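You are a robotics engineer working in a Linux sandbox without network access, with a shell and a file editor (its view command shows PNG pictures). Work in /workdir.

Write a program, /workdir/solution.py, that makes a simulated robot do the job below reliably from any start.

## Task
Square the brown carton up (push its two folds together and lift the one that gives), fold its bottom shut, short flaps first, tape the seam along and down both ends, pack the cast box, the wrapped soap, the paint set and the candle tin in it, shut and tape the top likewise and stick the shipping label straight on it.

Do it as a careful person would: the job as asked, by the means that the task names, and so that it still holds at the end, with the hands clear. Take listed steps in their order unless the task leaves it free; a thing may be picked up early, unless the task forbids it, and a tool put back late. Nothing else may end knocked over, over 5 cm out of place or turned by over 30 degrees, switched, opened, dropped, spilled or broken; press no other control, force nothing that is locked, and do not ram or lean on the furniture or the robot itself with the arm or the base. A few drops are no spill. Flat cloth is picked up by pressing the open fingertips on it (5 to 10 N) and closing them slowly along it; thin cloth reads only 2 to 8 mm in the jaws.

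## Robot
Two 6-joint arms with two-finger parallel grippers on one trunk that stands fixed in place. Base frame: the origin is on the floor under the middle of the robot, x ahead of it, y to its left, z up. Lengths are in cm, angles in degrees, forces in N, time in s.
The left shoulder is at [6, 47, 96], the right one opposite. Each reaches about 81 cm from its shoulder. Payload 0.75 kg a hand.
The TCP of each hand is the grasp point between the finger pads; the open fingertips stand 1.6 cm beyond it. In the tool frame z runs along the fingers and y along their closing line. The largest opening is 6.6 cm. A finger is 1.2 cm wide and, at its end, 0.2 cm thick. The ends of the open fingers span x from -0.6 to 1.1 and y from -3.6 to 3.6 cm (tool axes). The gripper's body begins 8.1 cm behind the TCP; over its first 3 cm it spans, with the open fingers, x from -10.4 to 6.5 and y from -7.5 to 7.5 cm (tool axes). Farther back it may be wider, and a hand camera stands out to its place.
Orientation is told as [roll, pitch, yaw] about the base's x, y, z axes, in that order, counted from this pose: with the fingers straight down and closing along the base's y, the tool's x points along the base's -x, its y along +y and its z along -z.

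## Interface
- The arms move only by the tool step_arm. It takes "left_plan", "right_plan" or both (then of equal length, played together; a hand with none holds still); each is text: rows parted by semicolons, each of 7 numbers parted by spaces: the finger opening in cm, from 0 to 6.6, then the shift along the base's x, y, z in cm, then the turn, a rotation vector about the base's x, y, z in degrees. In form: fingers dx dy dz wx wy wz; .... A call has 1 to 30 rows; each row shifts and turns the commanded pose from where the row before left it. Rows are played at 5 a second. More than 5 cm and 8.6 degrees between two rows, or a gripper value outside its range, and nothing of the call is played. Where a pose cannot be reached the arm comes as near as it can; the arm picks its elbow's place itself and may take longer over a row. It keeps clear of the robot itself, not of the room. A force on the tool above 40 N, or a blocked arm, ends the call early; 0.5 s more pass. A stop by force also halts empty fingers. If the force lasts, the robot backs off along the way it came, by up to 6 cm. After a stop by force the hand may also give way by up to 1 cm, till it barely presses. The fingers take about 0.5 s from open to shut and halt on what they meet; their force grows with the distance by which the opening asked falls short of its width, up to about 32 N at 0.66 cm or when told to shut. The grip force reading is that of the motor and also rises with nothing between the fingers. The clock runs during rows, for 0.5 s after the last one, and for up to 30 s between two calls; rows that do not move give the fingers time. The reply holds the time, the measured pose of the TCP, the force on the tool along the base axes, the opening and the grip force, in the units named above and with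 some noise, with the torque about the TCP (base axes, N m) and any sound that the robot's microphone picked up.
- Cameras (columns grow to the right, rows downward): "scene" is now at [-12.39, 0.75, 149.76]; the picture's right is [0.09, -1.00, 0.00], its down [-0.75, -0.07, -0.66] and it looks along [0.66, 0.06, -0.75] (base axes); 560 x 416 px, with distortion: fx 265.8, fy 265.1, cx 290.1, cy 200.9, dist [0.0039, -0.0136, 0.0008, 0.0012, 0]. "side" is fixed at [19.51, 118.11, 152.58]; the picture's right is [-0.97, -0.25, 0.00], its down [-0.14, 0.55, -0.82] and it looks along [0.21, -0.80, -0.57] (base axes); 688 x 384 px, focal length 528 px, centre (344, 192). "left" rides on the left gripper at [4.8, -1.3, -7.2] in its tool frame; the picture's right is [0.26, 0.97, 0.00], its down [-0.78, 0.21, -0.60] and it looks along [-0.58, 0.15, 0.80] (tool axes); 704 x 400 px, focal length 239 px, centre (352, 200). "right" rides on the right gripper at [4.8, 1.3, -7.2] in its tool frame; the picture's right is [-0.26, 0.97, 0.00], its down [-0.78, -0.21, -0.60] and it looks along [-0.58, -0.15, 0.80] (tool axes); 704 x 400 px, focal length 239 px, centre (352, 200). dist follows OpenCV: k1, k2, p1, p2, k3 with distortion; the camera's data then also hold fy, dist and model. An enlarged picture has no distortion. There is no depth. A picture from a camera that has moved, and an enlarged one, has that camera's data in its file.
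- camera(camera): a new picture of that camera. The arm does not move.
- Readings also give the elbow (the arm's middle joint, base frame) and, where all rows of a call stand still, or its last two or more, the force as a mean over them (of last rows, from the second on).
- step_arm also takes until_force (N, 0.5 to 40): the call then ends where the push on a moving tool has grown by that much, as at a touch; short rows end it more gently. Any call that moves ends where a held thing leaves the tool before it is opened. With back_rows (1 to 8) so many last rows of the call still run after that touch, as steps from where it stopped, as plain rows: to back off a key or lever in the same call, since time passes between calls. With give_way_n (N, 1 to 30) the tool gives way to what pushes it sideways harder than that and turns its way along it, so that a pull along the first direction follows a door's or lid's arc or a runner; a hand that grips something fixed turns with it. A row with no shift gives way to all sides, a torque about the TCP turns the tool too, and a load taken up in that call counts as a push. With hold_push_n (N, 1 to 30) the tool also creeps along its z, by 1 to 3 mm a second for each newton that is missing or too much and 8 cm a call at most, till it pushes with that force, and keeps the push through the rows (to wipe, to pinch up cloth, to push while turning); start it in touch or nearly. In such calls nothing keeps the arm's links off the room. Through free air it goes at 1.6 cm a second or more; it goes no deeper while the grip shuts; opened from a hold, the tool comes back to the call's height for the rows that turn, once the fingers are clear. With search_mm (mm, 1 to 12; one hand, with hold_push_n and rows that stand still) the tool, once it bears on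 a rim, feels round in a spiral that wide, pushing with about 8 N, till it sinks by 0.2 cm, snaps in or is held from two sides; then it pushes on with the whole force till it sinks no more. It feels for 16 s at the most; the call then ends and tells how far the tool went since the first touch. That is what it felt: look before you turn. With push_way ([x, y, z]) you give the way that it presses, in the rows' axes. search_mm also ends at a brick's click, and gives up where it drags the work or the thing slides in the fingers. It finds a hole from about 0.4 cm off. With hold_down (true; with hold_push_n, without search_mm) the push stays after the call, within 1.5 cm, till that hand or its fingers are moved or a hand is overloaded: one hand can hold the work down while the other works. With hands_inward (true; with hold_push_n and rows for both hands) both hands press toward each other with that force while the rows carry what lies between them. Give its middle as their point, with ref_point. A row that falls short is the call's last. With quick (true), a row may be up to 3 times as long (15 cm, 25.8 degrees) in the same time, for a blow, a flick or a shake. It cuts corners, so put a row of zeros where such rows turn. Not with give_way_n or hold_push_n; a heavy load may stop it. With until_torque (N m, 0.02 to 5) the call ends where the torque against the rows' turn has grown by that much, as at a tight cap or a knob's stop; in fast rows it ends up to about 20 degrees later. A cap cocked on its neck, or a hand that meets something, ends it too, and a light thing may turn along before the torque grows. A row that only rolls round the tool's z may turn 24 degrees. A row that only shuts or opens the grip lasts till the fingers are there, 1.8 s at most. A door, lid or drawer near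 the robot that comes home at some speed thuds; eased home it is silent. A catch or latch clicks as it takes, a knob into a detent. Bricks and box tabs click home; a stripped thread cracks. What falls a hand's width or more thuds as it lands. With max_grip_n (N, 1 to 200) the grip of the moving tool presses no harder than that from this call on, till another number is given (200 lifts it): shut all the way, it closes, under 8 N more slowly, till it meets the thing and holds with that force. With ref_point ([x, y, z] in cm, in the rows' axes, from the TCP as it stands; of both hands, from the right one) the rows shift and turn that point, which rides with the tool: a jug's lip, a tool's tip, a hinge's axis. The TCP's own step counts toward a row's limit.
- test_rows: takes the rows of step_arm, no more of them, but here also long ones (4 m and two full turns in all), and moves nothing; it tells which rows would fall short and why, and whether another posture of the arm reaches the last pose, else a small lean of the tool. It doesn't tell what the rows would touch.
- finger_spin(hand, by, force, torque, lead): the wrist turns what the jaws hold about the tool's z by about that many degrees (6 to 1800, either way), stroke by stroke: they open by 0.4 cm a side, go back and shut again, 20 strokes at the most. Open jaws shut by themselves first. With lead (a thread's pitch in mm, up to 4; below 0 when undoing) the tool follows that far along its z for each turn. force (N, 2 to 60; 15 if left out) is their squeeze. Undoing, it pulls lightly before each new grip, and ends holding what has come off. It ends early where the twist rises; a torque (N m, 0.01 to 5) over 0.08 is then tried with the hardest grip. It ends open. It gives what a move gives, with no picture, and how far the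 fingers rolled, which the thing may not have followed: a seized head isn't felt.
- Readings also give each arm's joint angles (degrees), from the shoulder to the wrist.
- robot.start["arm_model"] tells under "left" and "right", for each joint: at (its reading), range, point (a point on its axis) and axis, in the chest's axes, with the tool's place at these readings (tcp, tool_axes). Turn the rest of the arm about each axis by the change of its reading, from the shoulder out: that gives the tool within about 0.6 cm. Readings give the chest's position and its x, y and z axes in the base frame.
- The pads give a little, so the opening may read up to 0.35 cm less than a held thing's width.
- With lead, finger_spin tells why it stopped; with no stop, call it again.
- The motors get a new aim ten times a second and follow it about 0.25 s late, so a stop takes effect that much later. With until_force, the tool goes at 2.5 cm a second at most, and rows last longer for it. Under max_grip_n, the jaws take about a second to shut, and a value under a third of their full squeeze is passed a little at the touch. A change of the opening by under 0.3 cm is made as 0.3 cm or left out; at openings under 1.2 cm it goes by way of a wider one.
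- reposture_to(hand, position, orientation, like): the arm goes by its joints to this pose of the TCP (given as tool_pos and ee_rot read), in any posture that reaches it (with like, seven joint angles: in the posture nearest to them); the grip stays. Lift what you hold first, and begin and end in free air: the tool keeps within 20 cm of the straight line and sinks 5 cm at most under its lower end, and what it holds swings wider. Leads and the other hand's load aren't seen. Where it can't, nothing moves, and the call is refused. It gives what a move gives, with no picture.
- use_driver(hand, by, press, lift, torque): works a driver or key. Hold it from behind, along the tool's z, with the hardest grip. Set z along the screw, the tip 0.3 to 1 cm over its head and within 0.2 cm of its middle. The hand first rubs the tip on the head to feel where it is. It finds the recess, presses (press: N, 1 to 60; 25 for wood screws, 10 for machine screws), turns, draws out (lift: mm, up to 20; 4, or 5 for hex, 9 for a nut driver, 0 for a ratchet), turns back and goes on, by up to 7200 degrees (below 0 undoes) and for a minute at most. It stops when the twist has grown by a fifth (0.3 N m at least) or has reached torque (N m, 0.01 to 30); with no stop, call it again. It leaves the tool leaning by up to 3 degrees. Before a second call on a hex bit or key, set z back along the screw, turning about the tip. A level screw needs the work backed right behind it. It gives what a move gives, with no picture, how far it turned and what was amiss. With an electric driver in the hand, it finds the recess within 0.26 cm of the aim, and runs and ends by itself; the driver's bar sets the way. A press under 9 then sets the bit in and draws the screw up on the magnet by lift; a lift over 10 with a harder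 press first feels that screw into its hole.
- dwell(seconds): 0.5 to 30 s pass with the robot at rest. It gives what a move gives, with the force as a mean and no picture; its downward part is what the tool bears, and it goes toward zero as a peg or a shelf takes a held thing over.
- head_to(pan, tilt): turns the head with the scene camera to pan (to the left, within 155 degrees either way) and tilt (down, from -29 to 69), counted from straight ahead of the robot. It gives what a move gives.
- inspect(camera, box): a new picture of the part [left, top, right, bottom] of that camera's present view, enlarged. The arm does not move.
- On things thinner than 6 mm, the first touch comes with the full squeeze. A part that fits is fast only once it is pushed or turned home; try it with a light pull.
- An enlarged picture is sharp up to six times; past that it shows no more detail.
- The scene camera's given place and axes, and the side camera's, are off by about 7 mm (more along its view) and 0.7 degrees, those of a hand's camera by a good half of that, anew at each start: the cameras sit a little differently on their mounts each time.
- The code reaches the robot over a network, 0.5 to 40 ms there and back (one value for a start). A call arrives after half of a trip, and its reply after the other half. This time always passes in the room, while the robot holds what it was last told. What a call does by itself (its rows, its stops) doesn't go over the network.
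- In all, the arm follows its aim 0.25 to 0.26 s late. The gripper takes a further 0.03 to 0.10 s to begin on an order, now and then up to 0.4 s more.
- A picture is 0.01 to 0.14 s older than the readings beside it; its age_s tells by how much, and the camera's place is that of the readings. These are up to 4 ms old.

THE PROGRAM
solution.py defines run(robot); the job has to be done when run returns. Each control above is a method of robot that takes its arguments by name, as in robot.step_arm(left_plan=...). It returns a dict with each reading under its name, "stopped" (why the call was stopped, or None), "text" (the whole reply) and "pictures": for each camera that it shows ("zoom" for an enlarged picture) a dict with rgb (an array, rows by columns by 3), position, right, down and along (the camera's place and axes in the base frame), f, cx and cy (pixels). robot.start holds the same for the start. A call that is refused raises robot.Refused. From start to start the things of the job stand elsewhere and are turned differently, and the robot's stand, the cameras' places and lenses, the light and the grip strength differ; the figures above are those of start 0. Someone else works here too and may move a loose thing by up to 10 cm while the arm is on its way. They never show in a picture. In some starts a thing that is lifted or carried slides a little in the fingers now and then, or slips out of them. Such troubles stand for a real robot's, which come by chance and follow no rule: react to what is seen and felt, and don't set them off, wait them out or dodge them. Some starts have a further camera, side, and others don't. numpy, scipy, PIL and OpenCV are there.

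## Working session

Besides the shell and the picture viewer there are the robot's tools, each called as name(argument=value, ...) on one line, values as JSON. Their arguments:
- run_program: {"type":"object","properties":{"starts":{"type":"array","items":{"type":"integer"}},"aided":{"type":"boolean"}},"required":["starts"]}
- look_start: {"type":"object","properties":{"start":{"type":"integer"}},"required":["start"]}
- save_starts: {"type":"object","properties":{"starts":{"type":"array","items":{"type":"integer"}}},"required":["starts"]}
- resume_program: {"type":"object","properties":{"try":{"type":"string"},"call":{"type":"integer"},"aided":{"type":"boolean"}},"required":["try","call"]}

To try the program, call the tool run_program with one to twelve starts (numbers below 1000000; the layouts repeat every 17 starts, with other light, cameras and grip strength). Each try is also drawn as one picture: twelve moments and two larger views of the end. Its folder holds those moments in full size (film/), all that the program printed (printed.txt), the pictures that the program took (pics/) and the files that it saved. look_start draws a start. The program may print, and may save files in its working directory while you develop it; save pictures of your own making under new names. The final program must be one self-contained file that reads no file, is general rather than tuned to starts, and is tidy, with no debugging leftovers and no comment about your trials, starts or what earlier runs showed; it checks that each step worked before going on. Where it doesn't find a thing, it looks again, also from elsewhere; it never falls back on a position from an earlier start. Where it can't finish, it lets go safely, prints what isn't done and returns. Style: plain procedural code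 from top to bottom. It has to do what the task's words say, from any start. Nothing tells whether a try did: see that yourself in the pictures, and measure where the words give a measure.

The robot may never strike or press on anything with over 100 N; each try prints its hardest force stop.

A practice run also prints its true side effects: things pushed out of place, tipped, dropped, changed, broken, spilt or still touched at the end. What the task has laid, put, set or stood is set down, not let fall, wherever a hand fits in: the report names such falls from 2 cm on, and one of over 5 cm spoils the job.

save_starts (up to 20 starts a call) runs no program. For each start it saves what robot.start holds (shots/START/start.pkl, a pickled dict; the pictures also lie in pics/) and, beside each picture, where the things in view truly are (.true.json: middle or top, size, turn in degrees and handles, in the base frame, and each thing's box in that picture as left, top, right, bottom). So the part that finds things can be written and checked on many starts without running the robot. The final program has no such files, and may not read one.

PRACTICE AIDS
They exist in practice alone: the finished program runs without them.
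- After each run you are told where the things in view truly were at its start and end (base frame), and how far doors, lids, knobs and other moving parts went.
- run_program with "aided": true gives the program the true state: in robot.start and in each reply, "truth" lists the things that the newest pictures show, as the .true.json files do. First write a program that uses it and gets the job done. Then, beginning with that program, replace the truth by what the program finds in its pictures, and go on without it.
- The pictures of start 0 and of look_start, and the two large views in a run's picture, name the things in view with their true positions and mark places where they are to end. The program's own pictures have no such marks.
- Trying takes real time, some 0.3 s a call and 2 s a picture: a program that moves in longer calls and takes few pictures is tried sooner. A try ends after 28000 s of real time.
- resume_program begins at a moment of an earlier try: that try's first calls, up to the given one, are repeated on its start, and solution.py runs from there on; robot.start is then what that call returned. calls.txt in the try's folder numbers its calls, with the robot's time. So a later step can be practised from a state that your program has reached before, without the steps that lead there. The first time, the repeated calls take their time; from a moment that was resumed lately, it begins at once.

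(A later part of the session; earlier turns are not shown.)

```bash
cd /workdir && ./lg 'saw\|cal \|table\|== [01]' 175 | sed 's/; the commanded pose.*//' | head -40
```

```text
#### runs/074_start147
 30 == 2 square  t=37 wall=0
 31   tube 2 err [0.65 0.06 0.28] 0.99  | (36.7,6.3,74.2) -86 0
 31   chose (array([37.35,  6.36,  4.28]), array([37.57,  3.37,  4.28])) room 0.9
 34 down l e(0.1,-0.2,0.2) F(1,0,3) w0.0 r e(0.0,0.2,0.1) F(-4,-2,3)  | (36.7,6.3,74.2) -86 0
 35 in l e(-0.1,0.5,-0.4) F(-4,7,3) w0.0 r e(0.2,-0.3,-0.2) F(-5,-8,3)  | (36.5,6.8,74.2) -85 0
 37 95 l e(0.1,0.9,-0.4) F(3,2,4) w0.0 r e(0.9,0.1,1.0) F(-1,-6,10) lw=94 | (36.2,4.2,74.5) -89 2
 38 step l e(0.0,0.8,-0.4) F(1,2,4) w0.0 r e(0.5,-0.1,-0.6) F(-6,-5,0) lw=84 | (37.1,4.1,76.4) -83 9
 39 step l e(-0.0,0.8,-0.4) F(1,1,4) w0.0 r e(0.4,-0.1,-0.5) F(-8,-4,-0) lw=60 | (35.3,5.0,78.9) -93 23
 40 step l e(-0.1,0.8,-0.4) F(1,2,5) w0.0 r e(0.1,-0.1,-1.0) F(7,5,-3) lw=58 | (35.1,5.8,80.6) -94 32
 41 step l e(-0.1,0.8,-0.4) F(2,2,4) w0.0 r e(0.5,-0.2,-0.4) F(-5,-7,1) lw=58 | (35.1,6.4,81.5) -94 38
 42 step l e(-0.1,0.8,-0.5) F(2,3,4) w0.0 r e(0.5,-0.1,-0.1) F(2,-2,5) lw=57 | (35.2,6.4,81.6) -94 39
 43 left r e(0.3,0.0,-0.4) F(0,0,2) lw=48 | (31.8,13.0,86.4) -93 90
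 44 140 r e(-0.0,-0.2,-0.8) F(-6,-8,1) lw=48 | (31.8,13.0,86.4) -93 90
 49   tube 90 err [-4.07 -5.49 37.15] 0.69 lw=48 | (31.8,13.0,86.4) -93 90
 49 == 3 stand  t=86 wall=99
 49   chose (array([28.5,  4.5,  0. ]), 32) room 1.5
 52 gripped l e(0.1,0.3,-0.0) F(-2,-6,-3) w0.0 r e(-0.2,0.4,0.3) F(-1,-6,5) w0.0 ftf=-4 ltf=5 lw=15 rw=15 | (29.3,8.7,82.8) -96 155
 54 stood l e(-0.0,-0.0,0.1) F(1,-2,2) w0.0 r e(-0.2,0.3,-0.7) F(9,11,2) w0.0 ftf=-4 ltf=5 lw=18 rw=18 | (29.6,8.5,83.5) -96 156
 57 == END t=111 wall=145  | (29.6,8.5,83.5) -96 156
```

```bash
cd /workdir && ls dev/src && wc -l dev/src/*.py && cat dev/src/10_base.py
```

```text
10_base.py
20_camera.py
30_cal.py
40_see.py
50_plan.py
60_square.py
70_flaps.py
80_tape.py
99.py
  311 dev/src/10_base.py
   50 dev/src/20_camera.py
   84 dev/src/30_cal.py
  260 dev/src/40_see.py
   55 dev/src/50_plan.py
  178 dev/src/60_square.py
  184 dev/src/70_flaps.py
  110 dev/src/80_tape.py
   18 dev/src/99.py
 1250 total
"""Squares, closes, tapes, packs and labels a carton with two arms and the head camera."""
from types import SimpleNamespace

import cv2
import numpy as np
from scipy.ndimage import binary_fill_holes
from scipy.optimize import least_squares
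from scipy.spatial.transform import Rotation

HANDS = ("left", "right")
SIDE = {"left": 1, "right": -1}
UP = np.array([0.0, 0.0, 1.0])
TABLE = 74.0
OPEN = 6.6

S = SimpleNamespace()  # all that the program has been told or has found out


class Trouble(Exception):
    """A step that cannot be finished."""


# ---------------------------------------------------------------- geometry
def turn(vector):
    return Rotation.from_rotvec(np.radians(vector)).as_matrix()


def turn_of(R):
    return np.degrees(Rotation.from_matrix(R).as_rotvec())


def cos_sin(angle):
    return np.cos(np.radians(angle)), np.sin(np.radians(angle))


def rx(angle):
    c, s = cos_sin(angle)
    return np.array([[1, 0, 0], [0, c, -s], [0, s, c]])


def ry(angle):
    c, s = cos_sin(angle)
    return np.array([[c, 0, s], [0, 1, 0], [-s, 0, c]])


def rz(angle):
    c, s = cos_sin(angle)
    return np.array([[c, -s, 0], [s, c, 0], [0, 0, 1]])


def wrap(angle, period=360):
    return (angle + period / 2) % period - period / 2


def spot(place, u, v, z):
    """The point at height z, u along and v across a place (x, y, heading)."""
    return np.array([place[0], place[1], 0]) + rz(place[2]) @ (u, v, z)


def lean(heading, dip, roll=0):
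    """Hand axes: fingers toward a heading, dip degrees under level; at roll 0 the hand camera is below."""
    return rz(heading) @ ry(dip + 90) @ rz(roll)


def shifted(pose, by):
    return pose[0] + np.asarray(by, float), pose[1]


def raised(poses, cm):
    return {h: shifted(pose, cm * UP) for h, pose in poses.items()}


def backed(pose, cm):
    return shifted(pose, -cm * pose[1][:, 2])


# ---------------------------------------------------------------- the arms (a pose is fingertip, hand axes)
SHOULDER = {"left": np.array([6.0, 47, 96]), "right": np.array([6.0, -47, 96])}
UPPER_ARM, FOREARM = np.array([5.955, 0, 30.0]), 30.0
TCP_TO_TIP = np.array([0.25, 0, 1.6])
WRIST_TO_TIP = TCP_TO_TIP + (0, 0, 19.98)
LOWEST = np.array([-175, -104, 26, -175, 10, -175])
HIGHEST = np.array([175, 70, 178, 175, 126, 175])
PLAY = np.array([0.2, 0.82, 0.5, 0, 0, 0])  # how far each joint trails its aim
PARKED = {h: (np.array([27, 56 * SIDE[h], 104.0]), lean(0, 90)) for h in HANDS}


def forward(h, q):
    s = -SIDE[h]
    R = rz(s * q[0]) @ ry(q[1])
    elbow = SHOULDER[h] + R @ UPPER_ARM
    R = R @ ry(q[2])
    wrist = elbow + R[:, 2] * FOREARM
    R = R @ rz(s * q[3]) @ ry(q[4]) @ rz(s * q[5])
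    return wrist + R @ WRIST_TO_TIP, R


def inverse(h, pose):
    """Joint angles for a pose; one that is too far gives the stretched arm."""
    s, upper = -SIDE[h], np.linalg.norm(UPPER_ARM)
    w = pose[0] - pose[1] @ WRIST_TO_TIP - SHOULDER[h]
    bend = np.arccos(np.clip((w @ w - upper**2 - FOREARM**2) / (2 * upper * FOREARM), -1, 1))
    slant = np.arctan2(UPPER_ARM[0], UPPER_ARM[2])
    rise = np.arctan2(np.hypot(w[0], w[1]), w[2]) - np.arctan2(FOREARM * np.sin(bend), upper + FOREARM * np.cos(bend))
    q1, q2, q3 = np.degrees([np.arctan2(w[1], w[0]), rise - slant, bend + slant])
    M = (rz(q1) @ ry(q2 + q3)).T @ pose[1]
    q4, q5, q6 = np.degrees([np.arctan2(M[1, 2], M[0, 2]), np.arccos(np.clip(M[2, 2], -1, 1)),
                             np.arctan2(M[2, 1], -M[2, 0])])
    return np.array([s * q1, q2, q3, s * q4, q5, s * q6])


def reach(h, pose):
    """Degrees that the joint nearest to its end has left in a pose."""
    q = inverse(h, pose) - S.zero[h]
    return min((q - LOWEST).min(), (HIGHEST - q).min())


def read_joints(h):
    roll, pitch, yaw = S.reply[h + "_ee_rot"]
    R = rz(yaw) @ ry(pitch) @ rx(roll) @ ry(180)
    return inverse(h, (np.array(S.reply[h + "_tool_pos"]) + R @ TCP_TO_TIP, R))


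def where(h):
    return forward(h, read_joints(h) + S.zero[h])


def opening(h):
    return S.reply[h + "_width"]


def behind(h):
    """From the commanded fingertip to the true one."""
    return where(h)[0] - S.goal[h][0]


def ask(control, **arguments):
    reply = getattr(S.robot, control)(**arguments)
    if "left_tool_pos" in reply:
        S.reply = {name: value for name, value in reply.items() if name != "pictures"}
    S.heard += "".join(line for line in reply["text"].splitlines() if line.startswith("heard"))
    return reply


def anchor(h):
    """Count the next rows from where the hand has come to rest."""
    S.goal[h] = where(h)
    S.aim[h] = forward(h, read_joints(h) + S.lag[h])


def rows_for(h, path):
    rows, q = [], inverse(h, S.goal[h])
    for pose in path:
        before, q = q, inverse(h, pose)
        S.lag[h] = np.clip(S.lag[h] + np.clip(8 * (q - before), -PLAY, PLAY), -PLAY, PLAY)
        (p0, R0), (p1, R1) = S.aim[h], forward(h, q - S.zero[h] + S.lag[h])
        step = (p1 - R1 @ TCP_TO_TIP) - (p0 - R0 @ TCP_TO_TIP)
        rows.append(" ".join("%.3f" % v for v in (S.width[h], *step, *turn_of(R1 @ R0.T))))
        S.goal[h], S.aim[h] = pose, (p1, R1)
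    return "; ".join(rows)


def play(paths, **options):
    """Play one pose a row for each hand; tells whether all rows ran."""
    count = max(len(path) for path in paths.values())
    paths = {h: path + [path[-1]] * (count - len(path)) for h, path in paths.items()}
    for part in np.array_split(np.arange(count), -(-count // 30)):
        plans = {h + "_plan": rows_for(h, [paths[h][i] for i in part]) for h in paths}
        reply = ask("step_arm", **plans, **options)
        if reply["stopped"] or "out of reach" in reply["text"]:
            for h in paths:
                S.lag[h] = np.zeros(6)
                anchor(h)
            return False
    return True


def press(left=None, right=None, cm=0.8, degrees=5, **options):
    """Straight lines through poses, counted from the last command, so that a push is kept."""
    stops = {h: [v] if isinstance(v, tuple) else v for h, v in zip(HANDS, (left, right)) if v is not None}
    last, paths = {h: S.goal[h] for h in stops}, {h: [] for h in stops}
    for i in range(max(len(v) for v in stops.values())):
        ahead = {h: v[min(i, len(v) - 1)] for h, v in stops.items()}
        legs = {h: (ahead[h][0] - last[h][0], turn_of(ahead[h][1] @ last[h][1].T)) for h in stops}
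        count = int(max(max(np.linalg.norm(d) / cm, np.linalg.norm(w) / degrees) for d, w in legs.values()) + 0.99)
        for h, (d, w) in legs.items():
            paths[h] += [(last[h][0] + d * t, turn(w * t) @ last[h][1]) for t in np.linspace(0, 1, max(count, 1) + 1)[1:]]
        last = ahead
    return play(paths, **options)


def move(left=None, right=None, cm=2.5, **options):
    """Straight lines through free air."""
    for h, stops in zip(HANDS, (left, right)):
        if stops is not None:
            anchor(h)
    return press(left, right, cm=cm, degrees=6, **options)


def lift(cm, *hands):
    return press(**{h: shifted(S.goal[h], cm * UP) for h in hands}, cm=2)


def back_off(ways):
    return move(**{h: shifted(where(h), way) for h, way in ways.items()})


def jaws(force=200, **widths):
    S.width.update(widths)
    return play({h: [S.goal[h]] * 2 for h in widths}, max_grip_n=force)


def per_hand(steps):
    """A list of {hand: pose} as {hand: list of poses}."""
    return {h: [step[h] for step in steps] for h in steps[0]}


# ---------------------------------------------------------------- keeping clear
def grid(xs, ys, zs):
    return np.array([(x, y, z) for x in xs for y in ys for z in zs], float)


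HAND_BODY = np.vstack([grid((-2, 2), (-7.5, -4, 0, 4, 7.5), (-8.6, -11)), grid((4, 6.5), (-2, 2), (-9.7, -13)),
                       grid((-6.5, -9, -11.5), (-2.2, 2.2), (-11, -15)), grid((-3, 3), (-3, 3), (-16, -21, -25))])
ROOM = {"table": ((40, 0, 0), 200, 200, TABLE), "deck": ((-12.5, 0, 0), 30, 62, 83.0),
        "mast": ((-22, 0, 0), 5, 5, 150.0)}  # each a block: place, half length, half width, top


def hand_points(pose, width, load=()):
    fingers = [(x * (0.4 + 0.33 * d), y * (width / 2 + 0.2 + 0.3 * d), -d)
               for d in (0, 2.5, 5, 7.5) for x in (-1, 1) for y in (-1, 1)]
    return pose[0] + np.vstack([fingers, HAND_BODY, *load]) @ pose[1].T


def clearance(points, blocks):
    gaps = [99.0]
    for place, half_length, half_width, top in blocks:
        local = np.abs((points - spot(place, 0, 0, 0)) @ rz(place[2]))
        gaps.append(np.max([local[:, 0] - half_length, local[:, 1] - half_width, points[:, 2] - top], axis=0).min())
    return min(gaps)


def apart(a, b):
    return np.linalg.norm(a[:, None] - b[None], axis=2).min()


def joint_path(h, poses):
    path = []
    for a, b in zip(poses, poses[1:]):
        qa, qb = inverse(h, a), inverse(h, b)
        fine = [forward(h, qa + (qb - qa) * t) for t in np.linspace(0, 1, 13)]
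        size = max(max(np.linalg.norm(p[0] - o[0]) / 3.6, np.linalg.norm(turn_of(p[1] @ o[1].T)) / 7)
                   for o, p in zip(fine, fine[1:]))
        count = int(max(12 * size, np.abs(qb - qa).max() / 9)) + 1
        path += [forward(h, qa + (qb - qa) * t) for t in np.linspace(0, 1, count + 1)[1:]]
    return path


def route(h, goal, others):
    """The first of some ways to a pose that keeps clear of all things and of the other hand's points."""
    def room(pose):
        points = hand_points(pose, max(S.width[h], opening(h)), S.load[h])
        return min(clearance(points, S.blocks.values()), apart(points, others) - 2.5)

    start, best = where(h), (-99, None)
    enough = min(2.5, room(start) - 0.3, room(goal) - 0.3)
    out = np.array([-0.4, SIDE[h], 0.6])
    detours = [(0 * UP, 0 * UP)] + [(a * d, b * d) for d in (5 * UP, 10 * UP, 8 * out, 16 * UP, 15 * out)
                                    for a, b in ((1, 0), (0, 1), (1, 1))]
    for middle in ([], [PARKED[h]]):
        for first, last in detours:
            poses = [start] + [shifted(start, first)] * bool(first.any()) + middle
            poses += [shifted(goal, last)] * bool(last.any()) + [goal]
            if all(reach(h, pose) > 8 for pose in poses[1:-1]):
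                path = joint_path(h, poses)
                gap = min(room(pose) for pose in path)
                if gap >= enough:
                    return path
                best = max(best, (gap, path), key=lambda pair: pair[0])
    if best[0] < min(0, enough - 1):
        raise Trouble("the %s hand finds no free way" % h)
    return best[1]


def travel(**goals):
    """Bring the hands to poses by free ways, together where they cannot meet."""
    def points(h, pose):
        return hand_points(pose, S.width[h], S.load[h])

    paths = {}
    for h, other in (HANDS, HANDS[::-1]):
        if h in goals:
            anchor(h)
            paths[h] = route(h, goals[h], points(other, goals.get(other) or where(other)))
    turns = [paths]
    if len(paths) == 2:
        count = max(len(path) for path in paths.values())
        both = {h: path + [path[-1]] * (count - len(path)) for h, path in paths.items()}
        if min(apart(points("left", a), points("right", b)) for a, b in zip(*both.values())) < 4:
            turns = [{"right": route("right", PARKED["right"], points("left", where("left")))},
                     {"left": paths["left"]}, {"right": joint_path("right", [PARKED["right"], goals["right"]])}]
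    for part in turns:
        if not play(part):
            return False
    return True


def park(*hands):
    return travel(**{h: PARKED[h] for h in hands or HANDS if h not in S.busy})
```

```bash
cd /workdir && cat dev/src/60_square.py && cat dev/src/99.py
```

```text
# ---------------------------------------------------------------- squaring the carton up
HALF_LENGTH, HALF_WIDTH, HALF_HEIGHT, FLAP = 11.1, 7.65, 4.8, 7.4
FLAT = sheet(24.4, 37.2, (TABLE + 0.5,), v=-7.5)
TUBE = sheet(24.4, 22.6, (TABLE + 0.5, TABLE + 8))
OVERHANG = np.array([(u, side * (11.3 + d), TABLE + d) for u in np.linspace(-12, 12, 7) for d in (2, 4, 7) for side in (1, -1)])


def across(place, v):
    return np.r_[spot(place, 0, v, 0)[:2], place[2]]


def tube_shape(angle):
    """The lying carton, its side walls risen by an angle."""
    c, s = cos_sin(angle)
    return [("brown", np.vstack([cuboid(24.4, 22.3, TABLE, TABLE), cuboid(24.4, 22.3, *[TABLE + 0.3 + 15.1 * s] * 2, v=-15 * c)]))]


def see_tube(near, cm, degrees, angles=range(2, 99, 8)):
    """Find the lying carton; tells the angle at which its side walls stand."""
    picture = view(spot(near, 0, -5, TABLE + 5), 19 + cm)
    fits = [(*locate(picture, tube_shape(angle), near, cm, degrees), angle) for angle in angles]
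    place, fit, angle = max(fits, key=lambda found: found[1])
    log('  tube', angle, true_error('flat carton', place), '%.2f' % fit, flaps())  #dev
    if fit < 0.62:
        raise Trouble("I do not find the carton")
    c, s = cos_sin(angle)
    S.carton, S.blocks["carton"] = place, (across(place, -7.5 * c), 12.3, 11.3 + 7.5 * c, TABLE + 0.5 + 15.1 * s)
    return angle


def at_left_fold(place, dip=68, gap=0):
    return spot(place, 1.6, 11.4 + gap, TABLE + 0.6 * cos_sin(dip)[0]), lean(min(place[2] - 90, -92), dip)


def under_right_fold(place, angle, gap=0):
    c, s = cos_sin(angle)
    radius = np.interp(angle, (0, 20), (14.4, 13.9))
    return (spot(place, 0, -11.3 - radius * c - 1.6 * gap, TABLE + 0.25 + radius * s),
            lean(place[2] + 90, np.interp(angle, (30, 75), (60, 47))))


def astride_right_fold(place, angle, under=2.4, swing=0, dip=64, roll=42):
    """The far finger on the side wall, a little under its edge; the near one comes over the upper wall."""
    c, s = cos_sin(angle)
    R = lean(place[2] + 90 + swing, dip, roll)
    return spot(place, OPEN / 2, -11.3 - 15.1 * c + 1.5 * c / s, TABLE + 0.25 + 15.1 * s - under) + R[:, 1] * OPEN / 2, R


def stepping_over(place):
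    return [astride_right_fold(place, 95, *way) for way in ((1.3, 14, 40, 18), (1.4, 27, 35, 42), (1.5, 5, 45, 42), (1.8,), ())]


def side_flaps(place, dip, tipped, out=0):
    """The hands on the tube's two near side flaps, with the tube tipped toward standing."""
    c, s = cos_sin(tipped)
    z = TABLE + 22.6 * s + 11.3 * c + min(2.2, tipped / 7)
    return {h: backed((spot(place, 3.65 * s - 10.4 * c, HALF_LENGTH * SIDE[h], z), lean(place[2], dip + tipped)), out)
            for h in HANDS}


def dragging(place, h):
    return {h: (spot(place, 0, -7.5 + 7 * SIDE[h], TABLE + 0.45), lean(place[2] + 45 * SIDE[h], 90))}


def plan_squaring(may_drag):
    """Where to drag the flat carton, and where to steer it while its walls rise."""
    def room_of(option, least):
        flat, tube = option
        return least_of(least, lambda: flat[0] - S.table_x[0] - 7, lambda: floor_room(TUBE, [tube]) + 0.5,
                        lambda: floor_room(FLAT, np.linspace(S.carton, flat, 5)[1:]) + 1 if flat is not S.carton else 9,
                        lambda: floor_room(OVERHANG, [tube]) + 1,
                        lambda: slack([{"left": at_left_fold(flat, gap=1), "right": under_right_fold(flat, 0, 1)},
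                                       {"left": at_left_fold(tube, 41), "right": astride_right_fold(tube, 136)},
                                       {"left": at_left_fold(tube, 54), "right": stepping_over(tube)[1]}], least, left=0),
                        lambda: slack([side_flaps(tube, 32, 0)], least),
                        lambda: max(slack([dragging(p, h) for p in (S.carton, flat)]) for h in HANDS) + 1)

    flats = [(0, S.carton)] + [(cost + 0.6, place) for cost, place in places_near(S.carton, (S.carton[2],))
                               if may_drag and np.hypot(*(place - S.carton)[:2]) > 2]
    steers = [(0.015 * abs(slide) + 0.008 * abs(by), slide, by) for slide in (0, 3, 6, 9, 12) for by in {0, round(5 - S.carton[2])}]
    return choose([(cost + more, (flat, across(flat, -slide) + (0, 0, by))) for cost, flat in flats
                   for more, slide, by in steers], room_of, 1.2)[0]


def drag_flat_carton(place):
    h = max(HANDS, key=lambda h: slack([dragging(p, h) for p in (S.carton, place)]))
    start, end = dragging(S.carton, h)[h], dragging(place, h)[h]
    way = (end[0] - start[0]) / np.linalg.norm(end[0] - start[0])
    S.width[h] = OPEN
    if travel(**{h: shifted(start, 5 * UP)}) and move(**{h: shifted(start, 1.5 * UP)}) and press(**{h: start}, cm=0.5):
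        st('on', h)  #dev
        press(**{h: shifted(end, way)}, cm=1.2)
    st('dragged', h)  #dev
    lift(3, h)


def raise_walls(place, tube, risen):
    """Push the folds together and take the right one up till the side walls stand; the left hand must end low."""
    dip = 41 if slack([{"left": at_left_fold(place, 41, 1)}], left=0) > 0.5 else 68
    start = {"left": at_left_fold(place, dip, 1), "right": under_right_fold(place, risen, 1)}
    S.width.update(left=0, right=OPEN)
    if not (travel(**raised(start, 6)) and move(**raised(start, 1)) and press(**start, cm=0.35)):
        return False
    st('down')  #dev
    table = {h: np.clip(behind(h)[2] + 0.1, 0, 0.6) * UP for h in HANDS}
    steps = [(place, dip, angle) for angle in np.linspace(risen, max(risen, 56), 9)]
    steps += [(p, dip, max(risen, 56)) for p in np.linspace(place, tube, 4)] + [(tube, 41, a) for a in (65, 72, 80, 88, 95)]
    left = [shifted(at_left_fold(p, d), table["left"]) for p, d, _ in steps]
    right = [shifted(under_right_fold(p, a), table["right"] * (a < 20)) for p, _, a in steps]
    return (move(left[0], right[0], cm=0.5)
            and (st('in') or 1)  #dev
            and press(left, right, cm=1.1, degrees=4))


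def fold_walls_over(tube):
    """Bear on the upper wall and fold the side walls as far as they go, as they spring back by half a right angle."""
    st('95')  #dev
    for pose in stepping_over(tube)[:-1] * D.fine:  #dev
        press(right=pose, cm=1, degrees=6); st('step')  #dev
    for pose in stepping_over(tube)[-1:] * D.fine:  #dev
        press(right=pose, cm=1, degrees=6); st('step')  #dev
    if not D.fine: press(right=stepping_over(tube), cm=1, degrees=6); st('over')  #dev
    press(left=[shifted(backed(S.goal["left"], cm), up * UP) for cm, up in ((3, 0.5), (9, 3), (14, 12))], cm=2)
    st('left', 'right')  #dev
    if press(right=[astride_right_fold(tube, angle) for angle in range(100, 141, 5)], cm=1):
        st('140', 'right')  #dev
        ask("dwell", seconds=10)
        press(right=[shifted(astride_right_fold(tube, angle, 0.5), rz(tube[2]) @ (0, -1, 0)) for angle in range(135, 69, -5)], cm=1.6)


def square_up():
    near, cm, degrees, drags = (np.mean(S.table_x) - 4, -3, 10), 18, 40, 0
    for _ in range(3):
        angle = see_tube(near, cm, degrees)
        if angle > 70:
            return
        near, tube = plan_squaring(angle < 8 and drags < 2)
        if near is not S.carton:
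            drag_flat_carton(near)
            drags += 1
        else:
            if raise_walls(near, tube, max(0, angle - 18)):
                fold_walls_over(tube)
            near, S.blocks["carton"] = tube, (across(tube, -4), 12.3, 17, TABLE + 15.6)
        back_off({h: rz(near[2]) @ (0, 2 * SIDE[h], 4) for h in HANDS if where(h)[0][2] < 92})
        park()
        cm, degrees = 13, 30
    raise Trouble("the carton does not square up")


def plan_standing():
    def room_of(option, least):
        place, dip = option
        steps = [side_flaps(S.carton + (place - S.carton) * t, dip, 90 * t) for t in (1, 0, 0.5)]
        return least_of(least, lambda: place[0] - S.table_x[0] - 8.5, lambda: slack(steps, least),
                        lambda: floor_room(sheet(15.6, 22.6, (TABLE + 0.5, TABLE + 8)), [place]))

    return choose([(cost + 0.005 * (32 - dip), (place, dip)) for cost, place in places_near(S.carton, (0, 10, 20, 30))
                   for dip in (32, 20, 8)], room_of, 1.5)[0]


def stand_on_end():
    """Take the tube by two flaps and stand it up, the bottom end on top."""
    place, dip = plan_standing()
    S.width.update(left=4.5, right=4.5)
    travel(**raised(side_flaps(S.carton, dip, 0, out=5), 6))
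    move(**per_hand([raised(side_flaps(S.carton, dip, 0, out=4), 0.5), side_flaps(S.carton, dip, 0)]), cm=1.5)
    jaws(force=14, left=0, right=0)
    st('gripped')  #dev
    press(**per_hand([side_flaps(S.carton + (place - S.carton) * t, dip, 90 * t) for t in np.linspace(0, 1, 21)[1:]]), cm=1.6, degrees=4.8)
    press(**raised(side_flaps(place, dip, 90), -2.2), cm=0.6)
    st('stood')  #dev
    jaws(left=3.5, right=3.5)
    move(**{h: (S.goal[h][0] + 7 * UP, lean(place[2], min(100, dip + 80))) for h in HANDS})
    note_carton(place + (0, 0, 90), hinge=BOTTOM_UP, short=0, left=0, right=0)
    park()


def look_around():
    del S.blocks["unknown"], S.blocks["behind"]
    look_over_table()
    for side in (1, -1):
        survey_again(side)


def closing_room(place, least):
    return least_of(least, lambda: folding_room(place, least), lambda: taping_room(place, least))


def place_for_closing():
    see_carton()
    bring_carton(closing_room, range(145, 176, 5))


STEPS = [("cal", calibrate), ("look", look_around), ("square", square_up), ("stand", stand_on_end), ("place", place_for_closing),
         ("fold", fold_shut), ("tape", tape_seam)]
```

```bash
cd /workdir && ls runs | tail -12 && sed -n '/squaring the carton up/,/^def plan_standing/p' runs/073_start147/solution.py
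```

```text
066_start146
067_start141
068_start141
069_start141
070_start141
071_start141
072_start141
073_start138
073_start140
073_start147
073_start148
074_start147
# ---------------------------------------------------------------- squaring the carton up
HALF_LENGTH, HALF_WIDTH, HALF_HEIGHT, FLAP = 11.1, 7.65, 4.8, 7.4
FLAT = sheet(24.4, 37.2, (TABLE + 0.5,), v=-7.5)
TUBE = sheet(24.4, 22.6, (TABLE + 0.5, TABLE + 8))
OVERHANG = np.array([(u, side * (11.3 + d), TABLE + d) for u in np.linspace(-12, 12, 7) for d in (2, 4, 7) for side in (1, -1)])


def across(place, v):
    return np.r_[spot(place, 0, v, 0)[:2], place[2]]


def tube_shape(angle):
    """The lying carton, its side walls risen by an angle."""
    c, s = cos_sin(angle)
    return [("brown", np.vstack([cuboid(24.4, 22.3, TABLE, TABLE), cuboid(24.4, 22.3, *[TABLE + 0.3 + 15.1 * s] * 2, v=-15 * c)]))]


def see_tube(near, cm, degrees, angles=range(2, 99, 8)):
    """Find the lying carton; tells the angle at which its side walls stand."""
    picture = view(spot(near, 0, -5, TABLE + 5), 19 + cm)
    fits = [(*locate(picture, tube_shape(angle), near, cm, degrees), angle) for angle in angles]
    place, fit, angle = max(fits, key=lambda found: found[1])
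    log('  tube', angle, true_error('flat carton', place), '%.2f' % fit, flaps())  #dev
    if fit < 0.62:
        raise Trouble("I do not find the carton")
    c, s = cos_sin(angle)
    S.carton, S.blocks["carton"] = place, (across(place, -7.5 * c), 12.3, 11.3 + 7.5 * c, TABLE + 0.5 + 15.1 * s)
    return angle


def at_left_fold(place, dip=68, gap=0):
    return spot(place, 0, 11.4 + gap, TABLE + 0.6 * cos_sin(dip)[0]), lean(min(place[2] - 90, -92), dip)


def under_right_fold(place, angle, gap=0):
    c, s = cos_sin(angle)
    radius = np.interp(angle, (0, 20), (14.4, 13.9)) + 1.8 * gap
    return spot(place, 0, -11.3 - radius * c, TABLE + 0.25 + radius * s), lean(place[2] + 90, np.interp(angle, (30, 75), (60, 47)))


def astride_right_fold(place, angle, gap=0):
    """One finger under the side wall, which has risen by an angle; the other comes down on the upper wall."""
    c, s = cos_sin(angle)
    v = -8.45 - 14.7 * c + 3.3 / np.tan(np.radians(max(angle, 60)))
    z = TABLE - 1.25 + 14.7 * s + np.interp(angle, (50, 80), (1.5, 0))
    return spot(place, 0, v - 1.8 * gap, z), lean(place[2] + 90, 60, 90)


def side_flaps(place, dip, tipped, out=0):
    """The hands on the tube's two near side flaps, with the tube tipped toward standing."""
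    c, s = cos_sin(tipped)
    z = TABLE + 21.2 * s + 12 * c
    return {h: backed((spot(place, 4.35 * s - 9 * c, HALF_LENGTH * SIDE[h], z), lean(place[2], dip + tipped)), out)
            for h in HANDS}


def dragging(place, h):
    return {h: (spot(place, 0, -7.5 + 7 * SIDE[h], TABLE + 0.45), lean(place[2] + 45 * SIDE[h], 90))}


def plan_squaring(may_drag):
    """Where to drag the flat carton, and where to steer it while its walls rise."""
    def room_of(option, least):
        flat, tube = option
        return least_of(least, lambda: flat[0] - S.table_x[0] - 7, lambda: floor_room(TUBE, [tube]) + 0.5,
                        lambda: floor_room(FLAT, np.linspace(S.carton, flat, 5)[1:]) + 1 if flat is not S.carton else 9,
                        lambda: floor_room(OVERHANG, [tube]) + 1,
                        lambda: slack([{"left": at_left_fold(flat, gap=1), "right": under_right_fold(flat, 0, 1)},
                                       {"left": at_left_fold(tube, 41), "right": astride_right_fold(tube, 136)},
                                       {"left": at_left_fold(tube, 54), "right": astride_right_fold(tube, 34, 2)}], least, left=0),
                        lambda: slack([side_flaps(tube, 32, 0)], least),
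                        lambda: max(slack([dragging(p, h) for p in (S.carton, flat)]) for h in HANDS) + 1)

    flats = [(0, S.carton)] + [(cost + 0.6, place) for cost, place in places_near(S.carton, (S.carton[2],))
                               if may_drag and np.hypot(*(place - S.carton)[:2]) > 2]
    steers = [(0.015 * abs(slide) + 0.008 * abs(by), slide, by) for slide in (0, 3, 6, 9, 12) for by in {0, round(5 - S.carton[2])}]
    return choose([(cost + more, (flat, across(flat, -slide) + (0, 0, by))) for cost, flat in flats
                   for more, slide, by in steers], room_of, 1.2)[0]


def drag_flat_carton(place):
    h = max(HANDS, key=lambda h: slack([dragging(p, h) for p in (S.carton, place)]))
    start, end = dragging(S.carton, h)[h], dragging(place, h)[h]
    way = (end[0] - start[0]) / np.linalg.norm(end[0] - start[0])
    S.width[h] = OPEN
    if travel(**{h: shifted(start, 5 * UP)}) and move(**{h: shifted(start, 1.5 * UP)}) and press(**{h: start}, cm=0.5):
        st('on', h)  #dev
        press(**{h: shifted(end, way)}, cm=1.2)
    st('dragged', h)  #dev
    lift(3, h)


def raise_walls(place, tube, risen, right_hand):
    """Push the folds together and take the right one up till the side walls stand; the left hand must end low."""
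    dip = 41 if slack([{"left": at_left_fold(place, 41, 1)}], left=0) > 0.5 else 68
    start = {"left": at_left_fold(place, dip, 1), "right": right_hand(place, risen, 1 + (risen > 0))}
    steps = [(place, dip, angle) for angle in np.linspace(risen, max(risen, 56), 9)]
    steps += [(p, dip, max(risen, 56)) for p in np.linspace(place, tube, 4)] + [(tube, 41, angle) for angle in range(62, 93, 6)]
    S.width.update(left=0, right=OPEN)
    return (travel(**{h: shifted(pose, 6 * UP) for h, pose in start.items()})
            and move(**{h: shifted(pose, UP) for h, pose in start.items()})
            and press(**{h: shifted(pose, -0.1 * UP) for h, pose in start.items()}, cm=0.4)
            and press(at_left_fold(place, dip), right_hand(place, risen), cm=0.5)
            and (st('in') or 1)  #dev
            and press([at_left_fold(p, d) for p, d, _ in steps], [right_hand(p, a) for p, _, a in steps], cm=1.1, degrees=4))


def fold_walls_over(tube):
    """Fold the side walls as far as they go, as they spring back by half a right angle."""
    st('92')  #dev
    press(left=[shifted(backed(S.goal["left"], cm), up * UP) for cm, up in ((3, 0.5), (9, 3), (14, 12))], cm=1.8)
    if press(right=[astride_right_fold(tube, angle) for angle in range(96, 137, 5)], cm=1):
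        st('136', 'right')  #dev
        ask("dwell", seconds=10)
        press(right=[shifted(astride_right_fold(tube, angle, 0.4), UP) for angle in range(130, 69, -5)], cm=1.4)


def square_up():
    near, cm, degrees, drags = (np.mean(S.table_x) - 4, -3, 10), 18, 40, 0
    for _ in range(4):
        angle = see_tube(near, cm, degrees)
        if angle > 70:
            return
        near, tube = plan_squaring(angle < 8 and drags < 2)
        if near is not S.carton:
            drag_flat_carton(near)
            drags += 1
        elif angle < 8:
            drags = 2
            if raise_walls(near, tube, 0, under_right_fold):
                st('92')  #dev
                press(right=[under_right_fold(tube, angle, 0.5) for angle in range(85, 24, -10)], cm=1.5)
            near, S.blocks["carton"] = tube, (across(tube, -6), 12.3, 17, TABLE + 12)
        else:
            if raise_walls(near, tube, angle, astride_right_fold):
                fold_walls_over(tube)
            near, S.blocks["carton"] = tube, (tube, 12.3, 14, TABLE + 15.6)
        back_off({h: rz(near[2]) @ (0, 2 * SIDE[h], 4) for h in HANDS if where(h)[0][2] < 92})
        park()
        cm, degrees = 13, 30
    raise Trouble("the carton does not square up")


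def plan_standing():
```

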